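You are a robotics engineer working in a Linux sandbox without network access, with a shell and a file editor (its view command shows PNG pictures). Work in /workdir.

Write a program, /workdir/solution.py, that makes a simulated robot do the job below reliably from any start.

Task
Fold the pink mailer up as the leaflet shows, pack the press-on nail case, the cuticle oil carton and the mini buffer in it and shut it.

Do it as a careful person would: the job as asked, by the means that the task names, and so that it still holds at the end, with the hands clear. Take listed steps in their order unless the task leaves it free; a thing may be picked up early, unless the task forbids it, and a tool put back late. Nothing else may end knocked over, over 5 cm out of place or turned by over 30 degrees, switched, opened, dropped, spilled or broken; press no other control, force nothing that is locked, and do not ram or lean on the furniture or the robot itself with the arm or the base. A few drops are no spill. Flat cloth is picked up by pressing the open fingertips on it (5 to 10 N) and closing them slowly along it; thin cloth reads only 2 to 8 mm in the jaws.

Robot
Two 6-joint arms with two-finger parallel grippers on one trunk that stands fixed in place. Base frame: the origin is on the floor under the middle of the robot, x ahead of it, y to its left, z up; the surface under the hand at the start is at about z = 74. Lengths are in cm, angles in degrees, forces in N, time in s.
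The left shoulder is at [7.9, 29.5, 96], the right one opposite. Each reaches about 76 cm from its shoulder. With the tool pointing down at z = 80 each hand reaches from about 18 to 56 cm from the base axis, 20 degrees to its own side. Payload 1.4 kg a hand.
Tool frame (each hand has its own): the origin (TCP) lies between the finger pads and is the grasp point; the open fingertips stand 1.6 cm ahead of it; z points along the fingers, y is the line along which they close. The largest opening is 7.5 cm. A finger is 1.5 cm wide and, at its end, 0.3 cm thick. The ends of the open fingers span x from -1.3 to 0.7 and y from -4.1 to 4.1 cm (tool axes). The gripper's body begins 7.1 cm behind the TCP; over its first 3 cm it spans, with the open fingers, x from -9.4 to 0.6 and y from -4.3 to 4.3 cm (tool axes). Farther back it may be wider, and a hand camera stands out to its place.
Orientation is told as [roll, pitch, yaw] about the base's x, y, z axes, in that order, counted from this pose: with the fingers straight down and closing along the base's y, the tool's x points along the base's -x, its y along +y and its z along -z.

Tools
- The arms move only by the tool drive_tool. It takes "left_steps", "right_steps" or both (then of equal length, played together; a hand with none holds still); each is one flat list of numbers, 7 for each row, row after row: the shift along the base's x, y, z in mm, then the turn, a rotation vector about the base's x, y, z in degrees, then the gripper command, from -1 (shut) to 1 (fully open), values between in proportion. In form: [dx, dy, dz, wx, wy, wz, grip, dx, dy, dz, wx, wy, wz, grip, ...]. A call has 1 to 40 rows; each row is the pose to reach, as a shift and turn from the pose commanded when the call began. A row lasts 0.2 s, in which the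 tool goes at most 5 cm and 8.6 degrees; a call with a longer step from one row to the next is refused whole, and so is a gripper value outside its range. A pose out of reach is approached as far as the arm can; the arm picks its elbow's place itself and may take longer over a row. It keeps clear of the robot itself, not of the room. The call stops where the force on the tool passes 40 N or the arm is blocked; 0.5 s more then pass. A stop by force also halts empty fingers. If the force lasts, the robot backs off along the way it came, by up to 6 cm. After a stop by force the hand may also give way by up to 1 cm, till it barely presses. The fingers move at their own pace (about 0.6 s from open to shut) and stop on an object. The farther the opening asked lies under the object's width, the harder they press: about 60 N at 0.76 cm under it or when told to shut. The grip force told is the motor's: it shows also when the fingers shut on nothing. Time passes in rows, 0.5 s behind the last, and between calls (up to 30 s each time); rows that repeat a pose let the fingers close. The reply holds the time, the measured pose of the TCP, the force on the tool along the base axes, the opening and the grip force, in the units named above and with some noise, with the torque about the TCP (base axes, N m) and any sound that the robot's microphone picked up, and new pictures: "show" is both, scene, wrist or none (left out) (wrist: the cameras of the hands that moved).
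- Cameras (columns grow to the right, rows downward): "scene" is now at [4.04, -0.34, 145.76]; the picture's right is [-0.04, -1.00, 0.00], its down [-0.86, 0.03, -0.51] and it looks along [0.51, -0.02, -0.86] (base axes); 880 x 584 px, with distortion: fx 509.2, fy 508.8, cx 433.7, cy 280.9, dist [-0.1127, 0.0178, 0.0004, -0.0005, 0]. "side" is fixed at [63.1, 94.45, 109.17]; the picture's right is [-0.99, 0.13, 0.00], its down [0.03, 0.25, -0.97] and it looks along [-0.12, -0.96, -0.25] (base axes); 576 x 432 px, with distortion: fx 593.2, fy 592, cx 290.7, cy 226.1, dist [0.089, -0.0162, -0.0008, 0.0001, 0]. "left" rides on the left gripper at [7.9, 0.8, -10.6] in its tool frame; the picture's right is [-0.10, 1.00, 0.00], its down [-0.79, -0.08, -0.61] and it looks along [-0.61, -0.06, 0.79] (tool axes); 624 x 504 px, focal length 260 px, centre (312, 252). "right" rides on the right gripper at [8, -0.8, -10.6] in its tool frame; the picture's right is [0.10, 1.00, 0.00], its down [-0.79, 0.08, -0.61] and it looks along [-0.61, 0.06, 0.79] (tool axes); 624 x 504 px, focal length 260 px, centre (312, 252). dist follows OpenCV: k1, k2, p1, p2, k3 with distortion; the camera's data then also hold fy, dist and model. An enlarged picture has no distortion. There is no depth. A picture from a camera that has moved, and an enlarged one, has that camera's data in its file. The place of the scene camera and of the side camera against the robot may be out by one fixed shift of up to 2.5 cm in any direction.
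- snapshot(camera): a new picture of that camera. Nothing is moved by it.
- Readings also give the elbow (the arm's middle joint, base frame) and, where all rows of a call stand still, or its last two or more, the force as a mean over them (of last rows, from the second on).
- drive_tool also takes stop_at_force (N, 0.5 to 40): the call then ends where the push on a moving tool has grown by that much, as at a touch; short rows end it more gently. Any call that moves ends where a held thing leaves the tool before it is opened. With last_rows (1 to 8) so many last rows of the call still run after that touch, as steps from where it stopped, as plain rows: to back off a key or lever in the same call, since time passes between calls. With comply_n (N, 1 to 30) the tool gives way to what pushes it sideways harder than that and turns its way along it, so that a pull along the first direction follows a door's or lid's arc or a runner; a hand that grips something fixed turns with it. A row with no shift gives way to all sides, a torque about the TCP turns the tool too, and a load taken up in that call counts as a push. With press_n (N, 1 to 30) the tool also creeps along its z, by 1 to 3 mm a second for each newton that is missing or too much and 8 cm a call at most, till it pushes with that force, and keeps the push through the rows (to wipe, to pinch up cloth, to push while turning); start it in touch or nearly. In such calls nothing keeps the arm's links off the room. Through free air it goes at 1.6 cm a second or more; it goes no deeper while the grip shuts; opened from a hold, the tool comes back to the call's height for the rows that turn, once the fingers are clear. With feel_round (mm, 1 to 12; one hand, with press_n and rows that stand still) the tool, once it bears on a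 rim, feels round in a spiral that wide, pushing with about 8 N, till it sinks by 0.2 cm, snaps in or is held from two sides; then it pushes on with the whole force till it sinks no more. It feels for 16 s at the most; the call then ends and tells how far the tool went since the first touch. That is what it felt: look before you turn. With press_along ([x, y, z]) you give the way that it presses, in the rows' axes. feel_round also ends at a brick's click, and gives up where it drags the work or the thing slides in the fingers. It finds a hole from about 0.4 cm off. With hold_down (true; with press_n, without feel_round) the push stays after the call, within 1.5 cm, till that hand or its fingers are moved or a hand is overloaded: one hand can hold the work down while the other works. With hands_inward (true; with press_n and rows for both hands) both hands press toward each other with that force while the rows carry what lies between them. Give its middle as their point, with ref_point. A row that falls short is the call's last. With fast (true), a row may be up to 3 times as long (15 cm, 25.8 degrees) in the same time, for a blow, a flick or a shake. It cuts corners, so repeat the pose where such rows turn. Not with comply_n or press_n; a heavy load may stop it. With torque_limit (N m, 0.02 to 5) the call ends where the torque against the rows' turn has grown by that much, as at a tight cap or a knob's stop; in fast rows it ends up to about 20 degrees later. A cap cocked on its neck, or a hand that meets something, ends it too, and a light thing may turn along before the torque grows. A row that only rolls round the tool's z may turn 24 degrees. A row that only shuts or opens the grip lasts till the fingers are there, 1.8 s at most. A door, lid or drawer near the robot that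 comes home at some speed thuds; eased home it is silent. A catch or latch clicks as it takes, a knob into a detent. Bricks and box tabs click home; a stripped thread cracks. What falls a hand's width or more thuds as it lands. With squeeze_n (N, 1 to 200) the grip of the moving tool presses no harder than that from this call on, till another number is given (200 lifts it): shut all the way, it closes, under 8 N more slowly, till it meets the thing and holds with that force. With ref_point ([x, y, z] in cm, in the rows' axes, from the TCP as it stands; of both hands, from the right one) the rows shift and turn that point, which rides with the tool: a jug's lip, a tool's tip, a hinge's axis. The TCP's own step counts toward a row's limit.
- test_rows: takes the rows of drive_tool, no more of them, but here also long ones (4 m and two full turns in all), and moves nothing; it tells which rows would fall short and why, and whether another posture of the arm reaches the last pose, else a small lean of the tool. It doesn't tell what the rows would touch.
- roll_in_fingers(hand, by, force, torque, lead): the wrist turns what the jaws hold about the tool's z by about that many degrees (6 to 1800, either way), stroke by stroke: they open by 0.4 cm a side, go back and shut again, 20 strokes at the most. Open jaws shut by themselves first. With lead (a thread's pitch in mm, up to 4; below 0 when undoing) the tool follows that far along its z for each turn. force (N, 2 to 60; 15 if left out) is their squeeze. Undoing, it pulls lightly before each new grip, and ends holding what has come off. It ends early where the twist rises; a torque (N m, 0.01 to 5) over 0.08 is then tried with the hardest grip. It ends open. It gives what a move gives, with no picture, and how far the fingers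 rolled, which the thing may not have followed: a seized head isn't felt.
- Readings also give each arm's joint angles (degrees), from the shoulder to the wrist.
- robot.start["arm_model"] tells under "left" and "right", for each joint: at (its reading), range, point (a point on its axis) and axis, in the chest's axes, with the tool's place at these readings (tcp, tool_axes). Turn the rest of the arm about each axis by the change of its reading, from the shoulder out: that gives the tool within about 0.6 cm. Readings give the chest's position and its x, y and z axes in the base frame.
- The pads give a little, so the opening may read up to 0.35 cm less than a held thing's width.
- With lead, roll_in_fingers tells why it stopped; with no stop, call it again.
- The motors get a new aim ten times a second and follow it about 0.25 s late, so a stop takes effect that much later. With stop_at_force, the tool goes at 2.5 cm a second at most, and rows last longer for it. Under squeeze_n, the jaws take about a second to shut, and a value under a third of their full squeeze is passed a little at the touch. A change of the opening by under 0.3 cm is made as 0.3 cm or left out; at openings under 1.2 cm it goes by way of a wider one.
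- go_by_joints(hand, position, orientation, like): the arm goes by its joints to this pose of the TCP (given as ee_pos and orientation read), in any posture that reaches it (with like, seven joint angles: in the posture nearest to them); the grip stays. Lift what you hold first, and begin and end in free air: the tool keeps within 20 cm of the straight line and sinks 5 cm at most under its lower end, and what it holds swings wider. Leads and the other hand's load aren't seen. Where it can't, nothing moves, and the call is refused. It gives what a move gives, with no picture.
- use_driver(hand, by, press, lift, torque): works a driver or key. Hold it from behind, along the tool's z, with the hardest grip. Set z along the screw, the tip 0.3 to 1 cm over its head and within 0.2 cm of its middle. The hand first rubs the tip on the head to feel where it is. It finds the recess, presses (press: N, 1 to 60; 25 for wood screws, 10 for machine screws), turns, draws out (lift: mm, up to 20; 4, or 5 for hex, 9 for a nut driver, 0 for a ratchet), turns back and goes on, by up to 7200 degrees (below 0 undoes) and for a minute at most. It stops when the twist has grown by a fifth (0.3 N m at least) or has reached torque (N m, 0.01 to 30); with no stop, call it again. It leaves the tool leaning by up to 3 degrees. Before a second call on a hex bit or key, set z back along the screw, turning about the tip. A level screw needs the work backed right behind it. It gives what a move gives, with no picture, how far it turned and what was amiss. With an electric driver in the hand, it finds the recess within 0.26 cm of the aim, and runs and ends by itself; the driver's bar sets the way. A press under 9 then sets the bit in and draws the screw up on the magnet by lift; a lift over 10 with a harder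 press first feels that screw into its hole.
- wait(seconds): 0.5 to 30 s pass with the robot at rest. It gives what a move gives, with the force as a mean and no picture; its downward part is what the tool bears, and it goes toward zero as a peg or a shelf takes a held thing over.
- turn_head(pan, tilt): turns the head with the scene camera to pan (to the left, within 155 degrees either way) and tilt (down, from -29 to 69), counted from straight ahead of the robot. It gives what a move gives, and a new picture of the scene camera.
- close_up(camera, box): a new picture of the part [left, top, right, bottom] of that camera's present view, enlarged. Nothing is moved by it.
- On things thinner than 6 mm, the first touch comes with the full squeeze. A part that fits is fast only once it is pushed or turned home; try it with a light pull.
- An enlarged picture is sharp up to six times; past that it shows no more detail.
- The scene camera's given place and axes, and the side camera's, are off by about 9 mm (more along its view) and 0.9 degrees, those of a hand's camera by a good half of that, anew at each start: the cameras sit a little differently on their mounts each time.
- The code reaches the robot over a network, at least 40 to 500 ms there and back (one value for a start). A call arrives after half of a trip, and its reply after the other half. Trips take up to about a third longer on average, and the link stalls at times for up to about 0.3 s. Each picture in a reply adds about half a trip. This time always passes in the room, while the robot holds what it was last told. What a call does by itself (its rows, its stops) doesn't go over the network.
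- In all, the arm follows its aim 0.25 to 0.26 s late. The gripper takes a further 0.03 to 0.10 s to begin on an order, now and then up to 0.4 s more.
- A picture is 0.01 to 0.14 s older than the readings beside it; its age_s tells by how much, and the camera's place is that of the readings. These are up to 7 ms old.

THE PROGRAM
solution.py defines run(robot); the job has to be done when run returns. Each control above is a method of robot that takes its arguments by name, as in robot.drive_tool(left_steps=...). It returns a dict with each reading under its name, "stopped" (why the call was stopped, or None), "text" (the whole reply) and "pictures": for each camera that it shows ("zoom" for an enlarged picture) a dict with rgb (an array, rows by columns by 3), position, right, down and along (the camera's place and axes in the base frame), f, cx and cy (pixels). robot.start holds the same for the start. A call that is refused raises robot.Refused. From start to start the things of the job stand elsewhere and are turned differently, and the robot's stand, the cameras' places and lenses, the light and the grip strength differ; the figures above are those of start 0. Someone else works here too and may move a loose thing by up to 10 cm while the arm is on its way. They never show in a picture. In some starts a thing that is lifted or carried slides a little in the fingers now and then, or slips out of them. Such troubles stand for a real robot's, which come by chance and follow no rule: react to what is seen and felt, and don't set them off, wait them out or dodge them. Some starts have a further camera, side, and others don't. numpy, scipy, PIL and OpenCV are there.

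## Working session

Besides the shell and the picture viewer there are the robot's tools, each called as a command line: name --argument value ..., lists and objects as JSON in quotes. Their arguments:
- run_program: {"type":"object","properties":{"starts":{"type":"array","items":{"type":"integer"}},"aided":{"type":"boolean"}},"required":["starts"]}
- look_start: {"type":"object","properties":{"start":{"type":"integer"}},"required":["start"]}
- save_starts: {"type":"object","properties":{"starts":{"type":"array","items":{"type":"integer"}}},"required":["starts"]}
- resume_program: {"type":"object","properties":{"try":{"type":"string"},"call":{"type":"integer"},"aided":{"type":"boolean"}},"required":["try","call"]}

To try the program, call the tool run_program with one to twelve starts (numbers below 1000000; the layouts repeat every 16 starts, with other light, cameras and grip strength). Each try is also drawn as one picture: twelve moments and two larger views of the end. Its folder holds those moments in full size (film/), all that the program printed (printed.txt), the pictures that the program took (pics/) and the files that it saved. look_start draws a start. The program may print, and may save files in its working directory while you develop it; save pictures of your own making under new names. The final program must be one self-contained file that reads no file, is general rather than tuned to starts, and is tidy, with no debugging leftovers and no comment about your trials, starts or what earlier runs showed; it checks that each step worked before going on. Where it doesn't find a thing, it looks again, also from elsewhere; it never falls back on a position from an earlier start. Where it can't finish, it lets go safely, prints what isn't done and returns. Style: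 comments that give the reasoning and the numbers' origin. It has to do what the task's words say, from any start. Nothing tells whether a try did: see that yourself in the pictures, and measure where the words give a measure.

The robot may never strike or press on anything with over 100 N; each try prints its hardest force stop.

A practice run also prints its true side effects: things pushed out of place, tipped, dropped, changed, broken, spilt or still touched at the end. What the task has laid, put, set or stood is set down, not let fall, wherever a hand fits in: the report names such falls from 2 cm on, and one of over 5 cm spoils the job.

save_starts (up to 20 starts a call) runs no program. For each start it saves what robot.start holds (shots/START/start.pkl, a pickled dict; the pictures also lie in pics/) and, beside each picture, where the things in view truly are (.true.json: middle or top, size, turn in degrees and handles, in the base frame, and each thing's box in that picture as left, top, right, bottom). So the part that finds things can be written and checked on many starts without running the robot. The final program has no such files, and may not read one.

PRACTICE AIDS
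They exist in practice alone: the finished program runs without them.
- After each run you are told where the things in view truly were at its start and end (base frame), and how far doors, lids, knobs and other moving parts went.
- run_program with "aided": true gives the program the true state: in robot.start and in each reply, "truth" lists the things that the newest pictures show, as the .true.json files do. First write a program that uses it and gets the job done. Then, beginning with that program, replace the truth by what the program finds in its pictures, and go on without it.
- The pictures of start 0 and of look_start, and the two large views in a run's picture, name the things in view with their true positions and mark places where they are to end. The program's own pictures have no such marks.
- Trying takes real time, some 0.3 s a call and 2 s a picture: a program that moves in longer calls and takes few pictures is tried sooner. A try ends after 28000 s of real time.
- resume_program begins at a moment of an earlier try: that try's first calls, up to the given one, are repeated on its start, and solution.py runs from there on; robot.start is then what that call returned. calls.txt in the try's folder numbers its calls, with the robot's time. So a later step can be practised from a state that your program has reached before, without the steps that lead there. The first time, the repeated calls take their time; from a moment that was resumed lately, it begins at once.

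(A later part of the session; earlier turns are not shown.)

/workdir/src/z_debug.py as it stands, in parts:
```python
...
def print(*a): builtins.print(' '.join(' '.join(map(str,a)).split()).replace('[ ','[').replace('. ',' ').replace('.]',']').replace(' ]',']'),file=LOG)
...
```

run_program --starts '[128,129,130,131,132,133,134,135,136,137,138,139]'

```text
start 128: the program ran to its end; ended at 1850 s after 823 calls; force stops 0; side effects: none; picture: runs/144_start128/film.png
truly, at the start (base frame, cm): pink mailer middle [41.5, -4.1, 74.1], turned -126.0 degrees; press-on nail case middle [64.2, 26.6, 75.2], turned 96.0 degrees; pink mailer inside top [41.8, -4.4, 74.3], turned -126.0 degrees; cuticle oil carton middle [71.4, 27.3, 75.2], turned 96.0 degrees; mini buffer middle [77.0, 27.8, 75.2], turned 96.0 degrees; pink mailer right front ear middle [27.2, -8.8, 74.1], turned to -0.0 degrees (shut 90.0, open 0.0); pink mailer front wall middle [34.1, 1.1, 74.1], turned to 0.0 degrees (shut 90.0, open 0.0); pink mailer left front ear middle [41.3, 10.9, 74.1], turned to -0.0 degrees (shut 90.0, open 0.0); pink mailer right outer wall middle [33.9, -14.7, 74.1], turned to -0.0 degrees (shut 90.0, open 0.0); pink mailer right wall top middle [31.9, -17.5, 74.1], turned to 0.0 degrees (shut 90.0, open 0.0); pink mailer right inner wall middle [29.9, -20.3, 74.1], turned to 0.0 degrees (shut 90.0, open 0.0); pink mailer left inner wall middle [53.1, 12.0, 74.1], turned to 0.0 degrees (shut 90.0, open 0.0); pink mailer left wall top middle [51.1, 9.3, 74.1], turned to 0.0 degrees (shut 90.0, open 0.0); pink mailer right back ear middle [41.6, -19.2, 74.1], turned to 0.0 degrees (shut 90.0, open 0.0); pink mailer left outer wall middle [49.1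, 6.4, 74.1], turned to -0.0 degrees (shut 90.0, open 0.0); pink mailer back wall middle [48.8, -9.4, 74.1], turned to -0.0 degrees (shut 90.0, open 0.0)
truly, at the end (base frame, cm): pink mailer middle [41.4, -4.3, 74.1], turned -169.0 degrees; press-on nail case middle [43.3, -7.2, 75.1], turned 11.0 degrees; pink mailer inside top [41.5, -4.7, 74.3], turned -169.0 degrees; cuticle oil carton middle [43.1, -1.6, 75.1], turned -170.0 degrees; mini buffer middle [35.8, -5.5, 75.1], turned 100.0 degrees; mailer leaflet middle [62.3, -40.1, 87.3], turned -132.0 degrees
truly, parts that move: pink mailer right front ear turns from 90 (shut) to 0 (open) degrees: -0 at the start, -51.3 to 172 on the way, 89.5 at the end; pink mailer front wall turns from 90 (shut) to 0 (open) degrees: 0 at the start, 0 to 153 on the way, 89.2 at the end; pink mailer left front ear turns from 90 (shut) to 0 (open) degrees: -0 at the start, -45.4 to 172 on the way, 89.5 at the end; pink mailer right outer wall turns from 90 (shut) to 0 (open) degrees: -0 at the start, -0.1 to 90.4 on the way, 89.6 at the end; pink mailer right wall top turns from 90 (shut) to 0 (open) degrees: 0 at the start, 0 to 99.1 on the way, 80.2 at the end; pink mailer right inner wall turns from 90 (shut) to 0 (open) degrees: 0 at the start, 0 to 109.1 on the way, 99 at the end; pink mailer left inner wall turns from 90 (shut) to 0 (open) degrees: 0 at the start, 0 to 109.8 on the way, 94.2 at the end; pink mailer left wall top turns from 90 (shut) to 0 (open) degrees: 0 at the start, 0 to 93.6 on the way, 85.1 at the end
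Trying to turn the ears in: the ear did not turn from there.
The mailer is folded, packed and shut.

start 129: the program ran to its end; ended at 1756 s after 756 calls; force stops 0; side effects: none; picture: runs/144_start129/film.png
truly, at the start (base frame, cm): pink mailer middle [33.2, -19.2, 74.1], turned -158.0 degrees; press-on nail case middle [62.8, 12.4, 75.2], turned -75.0 degrees; pink mailer inside top [33.4, -19.6, 74.3], turned -158.0 degrees; cuticle oil carton middle [55.8, 10.6, 75.2], turned -75.0 degrees; mini buffer middle [50.4, 9.2, 75.2], turned -75.0 degrees; pink mailer front wall middle [29.9, -10.9, 74.1], turned to 0.0 degrees (shut 90.0, open 0.0); pink mailer back wall middle [36.6, -27.7, 74.1], turned to -0.0 degrees (shut 90.0, open 0.0); pink mailer left outer wall middle [45.3, -14.5, 74.1], turned to -0.0 degrees (shut 90.0, open 0.0); pink mailer left front ear middle [41.2, -6.5, 74.1], turned to -0.0 degrees (shut 90.0, open 0.0); pink mailer left back ear middle [47.8, -23.1, 74.1], turned to 0.0 degrees (shut 90.0, open 0.0); pink mailer right outer wall middle [21.1, -24.0, 74.1], turned to -0.0 degrees (shut 90.0, open 0.0); pink mailer left wall top middle [48.6, -13.2, 74.1], turned to 0.0 degrees (shut 90.0, open 0.0); pink mailer right front ear middle [18.7, -15.4, 74.1], turned to -0.0 degrees (shut 90.0, open 0.0); pink mailer right back ear middle [25.3, -32.0, 74.1], turned to 0.0 degrees (shut 90.0, open 0.0); pink mailer right wall top middle [17.9, -25.3, 74.1], turned to 0.0 degrees (shut 90.0, open 0.0); pink mailer lid middle [39.8, -35.9, 74.1], turned to -0.0 degrees (shut 90.0, open 0.0)
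truly, at the end (base frame, cm): pink mailer middle [38.1, -5.5, 74.1], turned -160.0 degrees; press-on nail case middle [40.6, -7.4, 75.1], turned -166.0 degrees; pink mailer inside top [38.2, -5.9, 74.3], turned -160.0 degrees; cuticle oil carton middle [38.8, -2.0, 75.1], turned -162.0 degrees; mini buffer middle [32.9, -7.8, 75.1], turned -70.0 degrees; mailer leaflet middle [60.5, -50.1, 87.3], turned -128.0 degrees
truly, parts that move: pink mailer front wall turns from 90 (shut) to 0 (open) degrees: 0 at the start, 0 to 159.1 on the way, 89.3 at the end; pink mailer back wall turns from 90 (shut) to 0 (open) degrees: -0 at the start, -0 to 137.2 on the way, 91.1 at the end; pink mailer left outer wall turns from 90 (shut) to 0 (open) degrees: -0 at the start, -2.9 to 90.4 on the way, 89.6 at the end; pink mailer left front ear turns from 90 (shut) to 0 (open) degrees: -0 at the start, -67.8 to 172 on the way, 89.5 at the end; pink mailer left back ear turns from 90 (shut) to 0 (open) degrees: 0 at the start, -1 to 172 on the way, 89.5 at the end; pink mailer right outer wall turns from 90 (shut) to 0 (open) degrees: -0 at the start, -0 to 90.4 on the way, 89.6 at the end; pink mailer left wall top turns from 90 (shut) to 0 (open) degrees: 0 at the start, -1.5 to 95.6 on the way, 90.9 at the end; pink mailer right front ear turns from 90 (shut) to 0 (open) degrees: -0 at the start, -71.3 to 171.3 on the way, 89.5 at the end
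The mailer is folded, packed and shut.

start 130: the program ran to its end; ended at 1682 s after 776 calls; force stops 1, the hardest at 40 N; side effects: none; picture: runs/144_start130/film.png
truly, at the start (base frame, cm): pink mailer middle [44.9, -24.7, 74.1], turned -71.0 degrees; press-on nail case middle [50.2, 27.5, 75.2], turned -43.0 degrees; pink mailer inside top [45.3, -24.6, 74.3], turned -71.0 degrees; cuticle oil carton middle [45.3, 22.3, 75.2], turned -43.0 degrees; mini buffer middle [41.4, 18.2, 75.2], turned -43.0 degrees; pink mailer left front ear middle [32.5, -16.2, 74.1], turned to -0.0 degrees (shut 90.0, open 0.0); pink mailer front wall middle [36.4, -27.7, 74.1], turned to 0.0 degrees (shut 90.0, open 0.0); pink mailer left outer wall middle [40.6, -12.4, 74.1], turned to -0.0 degrees (shut 90.0, open 0.0); pink mailer left wall top middle [39.5, -9.1, 74.1], turned to 0.0 degrees (shut 90.0, open 0.0); pink mailer left inner wall middle [38.4, -5.9, 74.1], turned to 0.0 degrees (shut 90.0, open 0.0); cream order tray middle [46.1, 23.1, 74.6], turned -43.0 degrees; pink mailer left back ear middle [49.3, -10.3, 74.1], turned to 0.0 degrees (shut 90.0, open 0.0); pink mailer back wall middle [53.5, -21.7, 74.1], turned to -0.0 degrees (shut 90.0, open 0.0); pink mailer right front ear middle [40.5, -39.1, 74.1], turned to -0.0 degrees (shut 90.0, open 0.0); pink mailer right outer wall middle [49.2, -37.0, 74.1], turned to -0.0 degrees (shut 90.0, open 0.0); pink mailer right wall top middle [50.4, -40.3, 74.1], turned to 0.0 degrees (shut 90.0, open 0.0)
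truly, at the end (base frame, cm): pink mailer middle [36.0, -4.0, 74.1], turned -151.0 degrees; press-on nail case middle [39.6, -4.4, 75.1], turned -151.0 degrees; pink mailer inside top [36.2, -4.3, 74.3], turned -151.0 degrees; cuticle oil carton middle [35.7, -0.5, 75.1], turned -152.0 degrees; mini buffer middle [31.5, -7.3, 75.1], turned -62.0 degrees; cream order tray middle [46.3, 23.1, 74.6], turned -43.0 degrees
truly, parts that move: pink mailer left front ear turns from 90 (shut) to 0 (open) degrees: -0 at the start, -49.1 to 171.3 on the way, 89.5 at the end; pink mailer front wall turns from 90 (shut) to 0 (open) degrees: 0 at the start, 0 to 153.9 on the way, 89.2 at the end; pink mailer left outer wall turns from 90 (shut) to 0 (open) degrees: -0 at the start, -0 to 91.4 on the way, 89.6 at the end; pink mailer left wall top turns from 90 (shut) to 0 (open) degrees: 0 at the start, 0 to 99.3 on the way, 88 at the end; pink mailer left inner wall turns from 90 (shut) to 0 (open) degrees: 0 at the start, 0 to 111.1 on the way, 91.3 at the end; pink mailer left back ear turns from 90 (shut) to 0 (open) degrees: 0 at the start, -6.7 to 172 on the way, 89.5 at the end; pink mailer back wall turns from 90 (shut) to 0 (open) degrees: -0 at the start, -0 to 138.7 on the way, 91.2 at the end; pink mailer right front ear turns from 90 (shut) to 0 (open) degrees: -0 at the start, -55 to 172 on the way, 89.5 at the end
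Trying to raise the front wall: the left hand stopped: stopped in row 3 (right hand): the force on the tool passed its limit at 40 N (the readings are from after the stop); the commanded pose is now the measured one.
Trying to turn the ears in: the ear did not turn from there.
The mailer is folded, packed and shut.

start 131: the program ran to its end; ended at 1311 s after 605 calls; force stops 0; side effects: none; picture: runs/144_start131/film.png
truly, at the start (base frame, cm): pink mailer middle [39.0, -27.4, 74.1], turned -127.0 degrees; press-on nail case middle [49.9, 13.0, 75.2], turned -179.0 degrees; pink mailer inside top [39.3, -27.7, 74.3], turned -127.0 degrees; cuticle oil carton middle [49.8, 20.2, 75.2], turned -179.0 degrees; mini buffer middle [49.8, 25.8, 75.2], turned -179.0 degrees; pink mailer left front ear middle [39.2, -12.4, 74.1], turned to -0.0 degrees (shut 90.0, open 0.0); pink mailer front wall middle [31.8, -22.0, 74.1], turned to 0.0 degrees (shut 90.0, open 0.0); pink mailer left outer wall middle [46.8, -17.1, 74.1], turned to -0.0 degrees (shut 90.0, open 0.0); pink mailer left wall top middle [49.0, -14.3, 74.1], turned to 0.0 degrees (shut 90.0, open 0.0); pink mailer right front ear middle [24.5, -31.7, 74.1], turned to -0.0 degrees (shut 90.0, open 0.0); pink mailer left inner wall middle [51.0, -11.6, 74.1], turned to 0.0 degrees (shut 90.0, open 0.0); pink mailer right outer wall middle [31.1, -37.8, 74.1], turned to -0.0 degrees (shut 90.0, open 0.0); pink mailer left back ear middle [53.4, -23.2, 74.1], turned to 0.0 degrees (shut 90.0, open 0.0); pink mailer back wall middle [46.2, -32.9, 74.1], turned to -0.0 degrees (shut 90.0, open 0.0); pink mailer right wall top middle [29.0, -40.5, 74.1], turned to 0.0 degrees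 (shut 90.0, open 0.0); pink mailer right inner wall middle [26.9, -43.3, 74.1], turned to 0.0 degrees (shut 90.0, open 0.0)
truly, at the end (base frame, cm): pink mailer middle [38.9, -7.7, 74.1], turned -161.0 degrees; press-on nail case middle [42.4, -8.9, 75.1], turned 21.0 degrees; pink mailer inside top [39.0, -8.0, 74.3], turned -161.0 degrees; cuticle oil carton middle [39.5, -4.3, 75.1], turned 20.0 degrees; mini buffer middle [34.1, -10.3, 75.1], turned 109.0 degrees
truly, parts that move: pink mailer left front ear turns from 90 (shut) to 0 (open) degrees: -0 at the start, -45.9 to 168.4 on the way, 89.5 at the end; pink mailer front wall turns from 90 (shut) to 0 (open) degrees: 0 at the start, 0 to 153 on the way, 89.2 at the end; pink mailer left outer wall turns from 90 (shut) to 0 (open) degrees: -0 at the start, -2.1 to 91 on the way, 89.6 at the end; pink mailer left wall top turns from 90 (shut) to 0 (open) degrees: 0 at the start, -0.8 to 98.6 on the way, 83.4 at the end; pink mailer right front ear turns from 90 (shut) to 0 (open) degrees: -0 at the start, -51.6 to 172 on the way, 89.5 at the end; pink mailer left inner wall turns from 90 (shut) to 0 (open) degrees: 0 at the start, -0.6 to 110.1 on the way, 95.9 at the end; pink mailer right outer wall turns from 90 (shut) to 0 (open) degrees: -0 at the start, -0 to 90.4 on the way, 89.6 at the end; pink mailer left back ear turns from 90 (shut) to 0 (open) degrees: 0 at the start, -7.3 to 172 on the way, 89.5 at the end
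The mailer is folded, packed and shut.

start 132: the program ran to its end; ended at 1577 s after 632 calls; force stops 0; side effects: none; picture: runs/144_start132/film.png
truly, at the start (base frame, cm): pink mailer middle [38.7, -20.9, 74.1], turned -82.0 degrees; press-on nail case middle [40.8, 8.5, 75.2], turned 139.0 degrees; pink mailer inside top [39.1, -20.9, 74.3], turned -82.0 degrees; cuticle oil carton middle [45.6, 14.0, 75.2], turned 139.0 degrees; mini buffer middle [49.2, 18.2, 75.2], turned 139.0 degrees; pink mailer front wall middle [29.7, -22.2, 74.1], turned to 0.0 degrees (shut 90.0, open 0.0); pink mailer left front ear middle [28.2, -10.1, 74.1], turned to -0.0 degrees (shut 90.0, open 0.0); cream order tray middle [44.8, 13.1, 74.6], turned 139.0 degrees; pink mailer right front ear middle [31.5, -34.2, 74.1], turned to -0.0 degrees (shut 90.0, open 0.0); pink mailer left inner wall middle [36.0, -1.2, 74.1], turned to 0.0 degrees (shut 90.0, open 0.0); pink mailer left outer wall middle [36.9, -8.1, 74.1], turned to -0.0 degrees (shut 90.0, open 0.0); pink mailer right outer wall middle [40.4, -33.8, 74.1], turned to -0.0 degrees (shut 90.0, open 0.0); pink mailer back wall middle [47.6, -19.7, 74.1], turned to -0.0 degrees (shut 90.0, open 0.0); pink mailer left wall top middle [36.4, -4.6, 74.1], turned to 0.0 degrees (shut 90.0, open 0.0); pink mailer right wall top middle [40.9, -37.3, 74.1], turned to 0.0 degrees (shut 90.0, open 0.0); pink mailer left back ear middle [45.8, -7.7, 74.1], turned to 0.0 degrees (shut 90.0, open 0.0)
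truly, at the end (base frame, cm): pink mailer middle [42.1, -8.7, 74.1], turned -163.0 degrees; press-on nail case middle [46.7, -10.0, 75.1], turned 18.0 degrees; pink mailer inside top [42.2, -9.1, 74.3], turned -163.0 degrees; cuticle oil carton middle [43.7, -5.2, 75.1], turned -163.0 degrees; mini buffer middle [36.9, -10.3, 75.1], turned 107.0 degrees
truly, parts that move: pink mailer front wall turns from 90 (shut) to 0 (open) degrees: 0 at the start, 0 to 151.7 on the way, 89.2 at the end; pink mailer left front ear turns from 90 (shut) to 0 (open) degrees: -0 at the start, -43.3 to 162.3 on the way, 89.5 at the end; pink mailer right front ear turns from 90 (shut) to 0 (open) degrees: -0 at the start, -46.5 to 172 on the way, 89.5 at the end; pink mailer left inner wall turns from 90 (shut) to 0 (open) degrees: 0 at the start, 0 to 113 on the way, 100.2 at the end; pink mailer left outer wall turns from 90 (shut) to 0 (open) degrees: -0 at the start, -1.7 to 90.4 on the way, 89.7 at the end; pink mailer right outer wall turns from 90 (shut) to 0 (open) degrees: -0 at the start, -0 to 90.4 on the way, 89.6 at the end; pink mailer back wall turns from 90 (shut) to 0 (open) degrees: -0 at the start, -0 to 137.8 on the way, 91.2 at the end; pink mailer left wall top turns from 90 (shut) to 0 (open) degrees: 0 at the start, -0.1 to 80.2 on the way, 79 at the end
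The mailer is folded, packed and shut.

start 133: the program ran to its end; ended at 1725 s after 701 calls; force stops 0; side effects: none; picture: runs/144_start133/film.png
truly, at the start (base frame, cm): pink mailer middle [30.6, -13.9, 74.1], turned -106.0 degrees; press-on nail case middle [59.9, 16.3, 75.2], turned -45.0 degrees; pink mailer inside top [30.9, -14.0, 74.3], turned -106.0 degrees; cuticle oil carton middle [54.8, 11.3, 75.2], turned -45.0 degrees; mini buffer middle [50.8, 7.3, 75.2], turned -45.0 degrees; pink mailer front wall middle [21.9, -11.4, 74.1], turned to 0.0 degrees (shut 90.0, open 0.0); pink mailer left outer wall middle [34.2, -1.4, 74.1], turned to -0.0 degrees (shut 90.0, open 0.0); pink mailer back wall middle [39.3, -16.4, 74.1], turned to -0.0 degrees (shut 90.0, open 0.0); pink mailer left front ear middle [25.3, 0.2, 74.1], turned to -0.0 degrees (shut 90.0, open 0.0); pink mailer left back ear middle [42.5, -4.7, 74.1], turned to 0.0 degrees (shut 90.0, open 0.0); pink mailer left wall top middle [35.1, 2.0, 74.1], turned to 0.0 degrees (shut 90.0, open 0.0); pink mailer left inner wall middle [36.1, 5.3, 74.1], turned to 0.0 degrees (shut 90.0, open 0.0); pink mailer right outer wall middle [27.0, -26.4, 74.1], turned to -0.0 degrees (shut 90.0, open 0.0); pink mailer right front ear middle [18.6, -23.1, 74.1], turned to -0.0 degrees (shut 90.0, open 0.0); pink mailer right back ear middle [35.8, -28.0, 74.1], turned to 0.0 degrees (shut 90.0, open 0.0); pink mailer lid middle [47.8, -18.9, 74.1], turned to -0.0 degrees (shut 90.0, open 0.0)
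truly, at the end (base frame, cm): pink mailer middle [38.3, -5.7, 74.1], turned -168.0 degrees; press-on nail case middle [41.2, -7.4, 75.1], turned -168.0 degrees; pink mailer inside top [38.4, -6.1, 74.3], turned -168.0 degrees; cuticle oil carton middle [39.6, -2.4, 75.1], turned -169.0 degrees; mini buffer middle [33.1, -7.6, 75.1], turned -79.0 degrees; mailer leaflet middle [47.8, -51.9, 87.3], turned -141.0 degrees
truly, parts that move: pink mailer front wall turns from 90 (shut) to 0 (open) degrees: 0 at the start, 0 to 157.6 on the way, 89.4 at the end; pink mailer left outer wall turns from 90 (shut) to 0 (open) degrees: -0 at the start, -3.2 to 90.6 on the way, 89.6 at the end; pink mailer back wall turns from 90 (shut) to 0 (open) degrees: -0 at the start, -0 to 134.1 on the way, 91 at the end; pink mailer left front ear turns from 90 (shut) to 0 (open) degrees: -0 at the start, -60.5 to 172 on the way, 89.5 at the end; pink mailer left back ear turns from 90 (shut) to 0 (open) degrees: 0 at the start, -0.1 to 172 on the way, 89.5 at the end; pink mailer left wall top turns from 90 (shut) to 0 (open) degrees: 0 at the start, -2.7 to 99.5 on the way, 83.6 at the end; pink mailer left inner wall turns from 90 (shut) to 0 (open) degrees: 0 at the start, -2.5 to 110.7 on the way, 95.7 at the end; pink mailer right outer wall turns from 90 (shut) to 0 (open) degrees: -0 at the start, -0 to 90.4 on the way, 89.6 at the end
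The mailer is folded, packed and shut.

start 134: the program ran to its end; ended at 1590 s after 735 calls; force stops 0; side effects: none; picture: runs/144_start134/film.png
truly, at the start (base frame, cm): pink mailer middle [34.1, -26.3, 74.1], turned -118.0 degrees; press-on nail case middle [66.4, -1.8, 75.2], turned 155.0 degrees; pink mailer inside top [34.5, -26.5, 74.3], turned -118.0 degrees; cuticle oil carton middle [69.5, 4.7, 75.2], turned 155.0 degrees; mini buffer middle [71.9, 9.8, 75.2], turned 155.0 degrees; pink mailer back wall middle [42.1, -30.5, 74.1], turned to -0.0 degrees (shut 90.0, open 0.0); pink mailer right back ear middle [36.3, -41.2, 74.1], turned to 0.0 degrees (shut 90.0, open 0.0); pink mailer left back ear middle [47.7, -19.8, 74.1], turned to 0.0 degrees (shut 90.0, open 0.0); pink mailer lid middle [50.0, -34.7, 74.1], turned to -0.0 degrees (shut 90.0, open 0.0); pink mailer right outer wall middle [28.0, -37.7, 74.1], turned to -0.0 degrees (shut 90.0, open 0.0); pink mailer front wall middle [26.2, -22.0, 74.1], turned to 0.0 degrees (shut 90.0, open 0.0); pink mailer left outer wall middle [40.3, -14.8, 74.1], turned to -0.0 degrees (shut 90.0, open 0.0); pink mailer right wall top middle [26.4, -40.8, 74.1], turned to 0.0 degrees (shut 90.0, open 0.0); pink mailer right lid wing middle [44.8, -44.5, 74.1], turned to 0.0 degrees (shut 90.0, open 0.0); pink mailer left wall top middle [41.9, -11.7, 74.1], turned to 0.0 degrees (shut 90.0, open 0.0); pink mailer left lid wing middle [55.2, -25.0, 74.1], turned to 0.0 degrees (shut 90.0, open 0.0)
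truly, at the end (base frame, cm): pink mailer middle [38.9, -2.9, 74.1], turned -149.0 degrees; press-on nail case middle [42.9, -2.7, 75.1], turned 30.0 degrees; pink mailer inside top [39.1, -3.2, 74.3], turned -149.0 degrees; cuticle oil carton middle [39.4, 1.2, 75.1], turned 31.0 degrees; mini buffer middle [34.3, -6.0, 75.1], turned 122.0 degrees; mailer leaflet middle [63.6, -56.8, 87.3], turned -138.0 degrees
truly, parts that move: pink mailer back wall turns from 90 (shut) to 0 (open) degrees: -0 at the start, -0 to 138.3 on the way, 91.1 at the end; pink mailer right back ear turns from 90 (shut) to 0 (open) degrees: 0 at the start, -6.3 to 165.2 on the way, 89.5 at the end; pink mailer left back ear turns from 90 (shut) to 0 (open) degrees: 0 at the start, -6.3 to 172 on the way, 89.5 at the end; pink mailer lid turns from 90 (shut) to 0 (open) degrees: -0 at the start, -116.4 to 91.2 on the way, 90.7 at the end; pink mailer right outer wall turns from 90 (shut) to 0 (open) degrees: -0 at the start, -0 to 90.4 on the way, 89.6 at the end; pink mailer front wall turns from 90 (shut) to 0 (open) degrees: 0 at the start, 0 to 152.3 on the way, 89.3 at the end; pink mailer left outer wall turns from 90 (shut) to 0 (open) degrees: -0 at the start, -0 to 91.8 on the way, 89.6 at the end; pink mailer right wall top turns from 90 (shut) to 0 (open) degrees: 0 at the start, 0 to 99.4 on the way, 86.8 at the end
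Trying to raise the back wall: the right hand stopped: stopped in row 3 (right hand): the held thing left the tool; the commanded pose is now the measured one.
Trying to pack the cuticle oil carton: the left hand does not see the mailer where it was.
The mailer is folded, packed and shut.

start 135: the program ran to its end; ended at 2094 s after 973 calls; force stops 1, the hardest at 40 N; side effects: none; picture: runs/144_start135/film.png
truly, at the start (base frame, cm): pink mailer middle [44.8, -22.0, 74.1], turned -64.0 degrees; press-on nail case middle [50.6, 17.5, 75.2], turned -28.0 degrees; pink mailer inside top [45.1, -21.9, 74.3], turned -64.0 degrees; cuticle oil carton middle [47.2, 11.1, 75.2], turned -28.0 degrees; mini buffer middle [44.6, 6.2, 75.2], turned -28.0 degrees; pink mailer left front ear middle [31.5, -15.0, 74.1], turned to -0.0 degrees (shut 90.0, open 0.0); pink mailer left outer wall middle [39.1, -10.3, 74.1], turned to -0.0 degrees (shut 90.0, open 0.0); pink mailer left wall top middle [37.6, -7.2, 74.1], turned to 0.0 degrees (shut 90.0, open 0.0); pink mailer front wall middle [36.6, -25.9, 74.1], turned to 0.0 degrees (shut 90.0, open 0.0); pink mailer left inner wall middle [36.2, -4.1, 74.1], turned to 0.0 degrees (shut 90.0, open 0.0); pink mailer left back ear middle [47.6, -7.3, 74.1], turned to 0.0 degrees (shut 90.0, open 0.0); pink mailer back wall middle [52.9, -18.1, 74.1], turned to -0.0 degrees (shut 90.0, open 0.0); pink mailer right front ear middle [41.9, -36.8, 74.1], turned to -0.0 degrees (shut 90.0, open 0.0); pink mailer right outer wall middle [50.4, -33.8, 74.1], turned to -0.0 degrees (shut 90.0, open 0.0); pink mailer left lid wing middle [56.2, -4.3, 74.1], turned to 0.0 degrees (shut 90.0, open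 0.0); pink mailer right wall top middle [51.9, -36.9, 74.1], turned to 0.0 degrees (shut 90.0, open 0.0)
truly, at the end (base frame, cm): pink mailer middle [36.1, -12.2, 74.1], turned -163.0 degrees; press-on nail case middle [39.4, -14.1, 75.1], turned -161.0 degrees; pink mailer inside top [36.2, -12.6, 74.3], turned -163.0 degrees; cuticle oil carton middle [36.7, -9.1, 75.1], turned -165.0 degrees; mini buffer middle [29.6, -14.2, 75.1], turned -76.0 degrees; pink mailer back wall middle [37.8, -17.7, 77.3], turned to 91.2 degrees (shut 90.0, open 0.0)
truly, parts that move: pink mailer left front ear turns from 90 (shut) to 0 (open) degrees: -0 at the start, -51.3 to 169 on the way, 89.5 at the end; pink mailer left outer wall turns from 90 (shut) to 0 (open) degrees: -0 at the start, -3.5 to 92.5 on the way, 89.6 at the end; pink mailer left wall top turns from 90 (shut) to 0 (open) degrees: 0 at the start, -2.5 to 83.7 on the way, 82.2 at the end; pink mailer front wall turns from 90 (shut) to 0 (open) degrees: 0 at the start, 0 to 154 on the way, 89.2 at the end; pink mailer left inner wall turns from 90 (shut) to 0 (open) degrees: 0 at the start, -2.2 to 119.1 on the way, 97.1 at the end; pink mailer left back ear turns from 90 (shut) to 0 (open) degrees: 0 at the start, -14.1 to 172 on the way, 89.5 at the end; pink mailer back wall turns from 90 (shut) to 0 (open) degrees: -0 at the start, -0 to 142.3 on the way, 91.2 at the end; pink mailer right front ear turns from 90 (shut) to 0 (open) degrees: -0 at the start, -52.4 to 172 on the way, 89.5 at the end
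Trying to roll the side walls in: the left hand stopped: stopped in row 2 (left hand): the force on the tool passed its limit at 40 N (the readings are from after the stop); the commanded pose is now the measured one.
The mailer is folded, packed and shut.

start 136: the program ran to its end; ended at 1880 s after 797 calls; force stops 0; side effects: none; picture: runs/144_start136/film.png
truly, at the start (base frame, cm): pink mailer middle [29.9, -25.0, 74.1], turned -107.0 degrees; press-on nail case middle [55.8, 0.0, 75.2], turned 148.0 degrees; pink mailer inside top [30.3, -25.1, 74.3], turned -107.0 degrees; cuticle oil carton middle [59.6, 6.1, 75.2], turned 148.0 degrees; mini buffer middle [62.6, 10.8, 75.2], turned 148.0 degrees; pink mailer back wall middle [38.6, -27.7, 74.1], turned to -0.0 degrees (shut 90.0, open 0.0); pink mailer left outer wall middle [33.7, -12.6, 74.1], turned to -0.0 degrees (shut 90.0, open 0.0); pink mailer left back ear middle [42.0, -16.0, 74.1], turned to 0.0 degrees (shut 90.0, open 0.0); pink mailer front wall middle [21.3, -22.4, 74.1], turned to 0.0 degrees (shut 90.0, open 0.0); pink mailer left wall top middle [34.7, -9.2, 74.1], turned to 0.0 degrees (shut 90.0, open 0.0); pink mailer left front ear middle [24.9, -10.8, 74.1], turned to -0.0 degrees (shut 90.0, open 0.0); pink mailer right outer wall middle [26.2, -37.5, 74.1], turned to -0.0 degrees (shut 90.0, open 0.0); pink mailer lid middle [47.1, -30.2, 74.1], turned to -0.0 degrees (shut 90.0, open 0.0); pink mailer left inner wall middle [35.7, -6.0, 74.1], turned to 0.0 degrees (shut 90.0, open 0.0); pink mailer right back ear middle [34.9, -39.2, 74.1], turned to 0.0 degrees (shut 90.0, open 0.0); pink mailer left lid wing middle [50.4, -19.7, 74.1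], turned to 0.0 degrees (shut 90.0, open 0.0)
truly, at the end (base frame, cm): pink mailer middle [36.1, -6.4, 74.1], turned -132.0 degrees; press-on nail case middle [39.4, -6.2, 75.1], turned 46.0 degrees; pink mailer inside top [36.4, -6.7, 74.3], turned -132.0 degrees; cuticle oil carton middle [35.5, -2.9, 75.1], turned 46.0 degrees; mini buffer middle [32.3, -10.9, 75.1], turned 139.0 degrees; mailer leaflet middle [50.1, -57.5, 87.3], turned -140.0 degrees
truly, parts that move: pink mailer back wall turns from 90 (shut) to 0 (open) degrees: -0 at the start, -0 to 140 on the way, 91.2 at the end; pink mailer left outer wall turns from 90 (shut) to 0 (open) degrees: -0 at the start, -2.6 to 91.2 on the way, 89.6 at the end; pink mailer left back ear turns from 90 (shut) to 0 (open) degrees: 0 at the start, -9.4 to 171.2 on the way, 89.5 at the end; pink mailer front wall turns from 90 (shut) to 0 (open) degrees: 0 at the start, 0 to 157.8 on the way, 89.2 at the end; pink mailer left wall top turns from 90 (shut) to 0 (open) degrees: 0 at the start, -1.4 to 98.8 on the way, 83.6 at the end; pink mailer left front ear turns from 90 (shut) to 0 (open) degrees: -0 at the start, -63.9 to 171.3 on the way, 89.5 at the end; pink mailer right outer wall turns from 90 (shut) to 0 (open) degrees: -0 at the start, -0 to 90.4 on the way, 89.6 at the end; pink mailer lid turns from 90 (shut) to 0 (open) degrees: -0 at the start, -115.8 to 91.1 on the way, 91.1 at the end
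Trying to raise the back wall: the right hand stopped: stopped in row 4 (right hand): the arm was blocked; the commanded pose is now the measured one.
The mailer is folded, packed and shut.

start 137: the program ran to its end; ended at 1613 s after 700 calls; force stops 0; side effects: none; picture: runs/144_start137/film.png
truly, at the start (base frame, cm): pink mailer middle [48.3, -21.2, 74.1], turned -88.0 degrees; press-on nail case middle [44.1, 24.9, 75.2], turned 4.0 degrees; pink mailer inside top [48.7, -21.2, 74.3], turned -88.0 degrees; cuticle oil carton middle [44.6, 17.7, 75.2], turned 4.0 degrees; mini buffer middle [45.0, 12.1, 75.2], turned 4.0 degrees; pink mailer front wall middle [39.2, -21.5, 74.1], turned to 0.0 degrees (shut 90.0, open 0.0); pink mailer left front ear middle [39.0, -9.4, 74.1], turned to -0.0 degrees (shut 90.0, open 0.0); cream order tray middle [44.5, 18.9, 74.6], turned 4.0 degrees; pink mailer left outer wall middle [47.9, -8.2, 74.1], turned to -0.0 degrees (shut 90.0, open 0.0); pink mailer left wall top middle [47.7, -4.8, 74.1], turned to 0.0 degrees (shut 90.0, open 0.0); pink mailer right front ear middle [39.7, -33.6, 74.1], turned to -0.0 degrees (shut 90.0, open 0.0); pink mailer left inner wall middle [47.6, -1.3, 74.1], turned to 0.0 degrees (shut 90.0, open 0.0); pink mailer right outer wall middle [48.6, -34.2, 74.1], turned to -0.0 degrees (shut 90.0, open 0.0); pink mailer back wall middle [57.3, -21.0, 74.1], turned to -0.0 degrees (shut 90.0, open 0.0); pink mailer left back ear middle [56.8, -8.9, 74.1], turned to 0.0 degrees (shut 90.0, open 0.0); pink mailer right wall top middle [48.8, -37.7, 74.1], turned to 0.0 degrees (shut 90.0, open 0.0)
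truly, at the end (base frame, cm): pink mailer middle [41.6, -8.7, 74.1], turned -165.0 degrees; press-on nail case middle [43.4, -10.7, 75.1], turned -164.0 degrees; pink mailer inside top [41.7, -9.1, 74.3], turned -165.0 degrees; cuticle oil carton middle [43.5, -5.3, 75.1], turned -164.0 degrees; mini buffer middle [35.7, -10.6, 75.1], turned -73.0 degrees
truly, parts that move: pink mailer front wall turns from 90 (shut) to 0 (open) degrees: 0 at the start, 0 to 151.8 on the way, 89.2 at the end; pink mailer left front ear turns from 90 (shut) to 0 (open) degrees: -0 at the start, -41.8 to 167.7 on the way, 89.5 at the end; pink mailer left outer wall turns from 90 (shut) to 0 (open) degrees: -0 at the start, -0 to 90.5 on the way, 89.6 at the end; pink mailer left wall top turns from 90 (shut) to 0 (open) degrees: 0 at the start, 0 to 99.3 on the way, 88.4 at the end; pink mailer right front ear turns from 90 (shut) to 0 (open) degrees: -0 at the start, -47.3 to 172 on the way, 89.5 at the end; pink mailer left inner wall turns from 90 (shut) to 0 (open) degrees: 0 at the start, 0 to 109.3 on the way, 90.9 at the end; pink mailer right outer wall turns from 90 (shut) to 0 (open) degrees: -0 at the start, -0 to 90.4 on the way, 89.6 at the end; pink mailer back wall turns from 90 (shut) to 0 (open) degrees: -0 at the start, -0 to 147.5 on the way, 91.2 at the end
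Trying to roll the side walls in: the outer wall did not rise.
The mailer is folded, packed and shut.

start 138: the program ran to its end; ended at 2043 s after 754 calls; force stops 0; side effects: none; picture: runs/144_start138/film.png
truly, at the start (base frame, cm): pink mailer middle [25.9, -19.2, 74.1], turned -151.0 degrees; press-on nail case middle [57.7, 4.3, 75.2], turned -153.0 degrees; pink mailer inside top [26.1, -19.5, 74.3], turned -151.0 degrees; cuticle oil carton middle [54.5, 10.7, 75.2], turned -153.0 degrees; mini buffer middle [52.0, 15.7, 75.2], turned -153.0 degrees; pink mailer back wall middle [30.3, -27.1, 74.1], turned to -0.0 degrees (shut 90.0, open 0.0); pink mailer front wall middle [21.5, -11.3, 74.1], turned to 0.0 degrees (shut 90.0, open 0.0); pink mailer left outer wall middle [37.2, -12.8, 74.1], turned to -0.0 degrees (shut 90.0, open 0.0); pink mailer left back ear middle [40.8, -21.0, 74.1], turned to 0.0 degrees (shut 90.0, open 0.0); pink mailer left front ear middle [32.1, -5.5, 74.1], turned to -0.0 degrees (shut 90.0, open 0.0); pink mailer left wall top middle [40.3, -11.1, 74.1], turned to 0.0 degrees (shut 90.0, open 0.0); pink mailer right outer wall middle [14.5, -25.5, 74.1], turned to -0.0 degrees (shut 90.0, open 0.0); pink mailer right back ear middle [19.7, -32.9, 74.1], turned to 0.0 degrees (shut 90.0, open 0.0); pink mailer right front ear middle [10.9, -17.3, 74.1], turned to -0.0 degrees (shut 90.0, open 0.0); pink mailer left inner wall middle [43.2, -9.4, 74.1], turned to 0.0 degrees (shut 90.0, open 0.0); pink mailer lid middle [34.7, -34.8, 74.1], turned to -0.0 degrees (shut 90.0, open 0.0)
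truly, at the end (base frame, cm): pink mailer middle [38.8, -3.8, 74.1], turned -153.0 degrees; press-on nail case middle [41.9, -4.3, 75.1], turned 26.0 degrees; pink mailer inside top [39.0, -4.2, 74.3], turned -153.0 degrees; cuticle oil carton middle [39.5, 0.1, 75.1], turned 26.0 degrees; mini buffer middle [33.8, -6.5, 75.1], turned 114.0 degrees; mailer leaflet middle [49.9, -54.9, 87.3], turned -139.0 degrees
truly, parts that move: pink mailer back wall turns from 90 (shut) to 0 (open) degrees: -0 at the start, -0 to 140.2 on the way, 91.2 at the end; pink mailer front wall turns from 90 (shut) to 0 (open) degrees: 0 at the start, 0 to 152.2 on the way, 89.2 at the end; pink mailer left outer wall turns from 90 (shut) to 0 (open) degrees: -0 at the start, -0 to 90.5 on the way, 89.6 at the end; pink mailer left back ear turns from 90 (shut) to 0 (open) degrees: 0 at the start, -0.8 to 172 on the way, 89.5 at the end; pink mailer left front ear turns from 90 (shut) to 0 (open) degrees: -0 at the start, -48.6 to 170.9 on the way, 89.5 at the end; pink mailer left wall top turns from 90 (shut) to 0 (open) degrees: 0 at the start, 0 to 90.5 on the way, 85.1 at the end; pink mailer right outer wall turns from 90 (shut) to 0 (open) degrees: -0 at the start, -0 to 90.4 on the way, 89.6 at the end; pink mailer right back ear turns from 90 (shut) to 0 (open) degrees: 0 at the start, -8.8 to 169.9 on the way, 89.5 at the end
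Trying to pack the press-on nail case: the left hand stopped: stopped in row 4 (left hand): the held thing left the tool; the commanded pose is now the measured one.
Trying to pack the press-on nail case: the left hand stopped: stopped in row 31 (left hand): the held thing left the tool; the commanded pose is now the measured one.
The mailer is folded, packed and shut.

start 139: the program ran to its end; ended at 2081 s after 859 calls; force stops 0; side effects: none; picture: runs/144_start139/film.png
truly, at the start (base frame, cm): pink mailer middle [28.8, -9.6, 74.1], turned -161.0 degrees; press-on nail case middle [64.1, 13.7, 75.2], turned -20.0 degrees; pink mailer inside top [28.9, -10.0, 74.3], turned -161.0 degrees; cuticle oil carton middle [61.6, 6.9, 75.2], turned -20.0 degrees; mini buffer middle [59.6, 1.7, 75.2], turned -20.0 degrees; pink mailer back wall middle [31.7, -18.2, 74.1], turned to -0.0 degrees (shut 90.0, open 0.0); pink mailer front wall middle [25.9, -1.1, 74.1], turned to 0.0 degrees (shut 90.0, open 0.0); pink mailer left outer wall middle [41.1, -5.5, 74.1], turned to -0.0 degrees (shut 90.0, open 0.0); pink mailer left front ear middle [37.4, 2.7, 74.1], turned to -0.0 degrees (shut 90.0, open 0.0); pink mailer left back ear middle [43.1, -14.2, 74.1], turned to 0.0 degrees (shut 90.0, open 0.0); pink mailer left wall top middle [44.4, -4.4, 74.1], turned to 0.0 degrees (shut 90.0, open 0.0); pink mailer right outer wall middle [16.5, -13.8, 74.1], turned to -0.0 degrees (shut 90.0, open 0.0); pink mailer right back ear middle [20.1, -21.9, 74.1], turned to 0.0 degrees (shut 90.0, open 0.0); pink mailer lid middle [34.5, -26.6, 74.1], turned to -0.0 degrees (shut 90.0, open 0.0); pink mailer right front ear middle [14.5,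 -5.0, 74.1], turned to -0.0 degrees (shut 90.0, open 0.0); pink mailer left inner wall middle [47.7, -3.3, 74.1], turned to 0.0 degrees (shut 90.0, open 0.0)
truly, at the end (base frame, cm): pink mailer middle [39.7, -3.3, 74.1], turned -171.0 degrees; press-on nail case middle [42.4, -4.7, 75.1], turned -173.0 degrees; pink mailer inside top [39.7, -3.7, 74.3], turned -171.0 degrees; cuticle oil carton middle [41.6, 0.2, 75.1], turned -170.0 degrees; mini buffer middle [34.2, -4.4, 75.1], turned -79.0 degrees; mailer leaflet middle [49.0, -50.2, 87.3], turned -150.0 degrees
truly, parts that move: pink mailer back wall turns from 90 (shut) to 0 (open) degrees: -0 at the start, -0 to 142 on the way, 91.2 at the end; pink mailer front wall turns from 90 (shut) to 0 (open) degrees: 0 at the start, 0 to 151.7 on the way, 89.2 at the end; pink mailer left outer wall turns from 90 (shut) to 0 (open) degrees: -0 at the start, -2.6 to 90.5 on the way, 89.6 at the end; pink mailer left front ear turns from 90 (shut) to 0 (open) degrees: -0 at the start, -44.4 to 171.7 on the way, 89.5 at the end; pink mailer left back ear turns from 90 (shut) to 0 (open) degrees: 0 at the start, -13.3 to 170.6 on the way, 90 at the end; pink mailer left wall top turns from 90 (shut) to 0 (open) degrees: 0 at the start, -1.3 to 99.5 on the way, 81.2 at the end; pink mailer right outer wall turns from 90 (shut) to 0 (open) degrees: -0 at the start, -0.1 to 90.4 on the way, 89.6 at the end; pink mailer right back ear turns from 90 (shut) to 0 (open) degrees: 0 at the start, -13.3 to 172 on the way, 89.5 at the end
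Trying to raise the back wall: the right hand fell short: the arm can't take that pose from this posture.
Trying to raise the front wall: the right hand fell short: joint 4 at its end (1 is at the shoulder).
While getting clear: the right hand fell short: joint 4 at its end (1 is at the shoulder).
While getting clear: the right hand fell short: joint 4 at its end (1 is at the shoulder).
While getting clear: the right hand fell short: joint 4 at its end (1 is at the shoulder).
Trying to turn the ears in: the ear did not turn from there.
The mailer is folded, packed and shut.
```

```bash
cd /workdir; ls runs | grep '^144' ; ls runs/144_start128; ls runs/144_start128/film; wc -l solution.py; cat dev/mont.py
```

```text
144_start128
144_start129
144_start130
144_start131
144_start132
144_start133
144_start134
144_start135
144_start136
144_start137
144_start138
144_start139
calls.txt
film
film.png
pics
printed.txt
solution.py
00_0s.png
01_116s.png
02_234s.png
03_463s.png
04_838s.png
05_1056s.png
06_1325s.png
07_1414s.png
08_1511s.png
09_1600s.png
10_1692s.png
11_1850s.png
2800 solution.py
import sys,cv2,numpy as np
def mont(files,cols,w,out='/workdir/v/m.png',gain=1.0):
    ims=[]
    for f in files:
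        im=cv2.imread(f) if isinstance(f,str) else f
        im=cv2.resize(im,(w,int(im.shape[0]*w/im.shape[1])),interpolation=cv2.INTER_AREA)
        im=cv2.convertScaleAbs(im,alpha=gain)
        if isinstance(f,str): cv2.putText(im,f.split('/')[-1][:-4],(4,16),0,.5,(0,0,255),1)
        ims.append(im)
    h=max(i.shape[0] for i in ims)
    ims=[np.pad(i,((0,h-i.shape[0]),(0,0),(0,0))) for i in ims]
    while len(ims)%cols: ims.append(np.zeros_like(ims[0]))
    cv2.imwrite(out,np.vstack([np.hstack(ims[r:r+cols]) for r in range(0,len(ims),cols)]))
if __name__=='__main__': mont(sys.argv[3:],int(sys.argv[1]),int(sys.argv[2]))
```

```bash
cd /workdir; cmp solution.py runs/144_start128/solution.py && echo same; files=""; for s in $(seq 128 139); do f=$(ls runs/144_start$s/film/* | tail -1); cp $f /tmp/end_$s.png; files="$files /tmp/end_$s.png"; done; python3 -c "
import cv2; print(cv2.imread('/tmp/end_128.png').shape)"; python3 dev/mont.py 3 660 $files
```

```text
same
(400, 640, 3)
```

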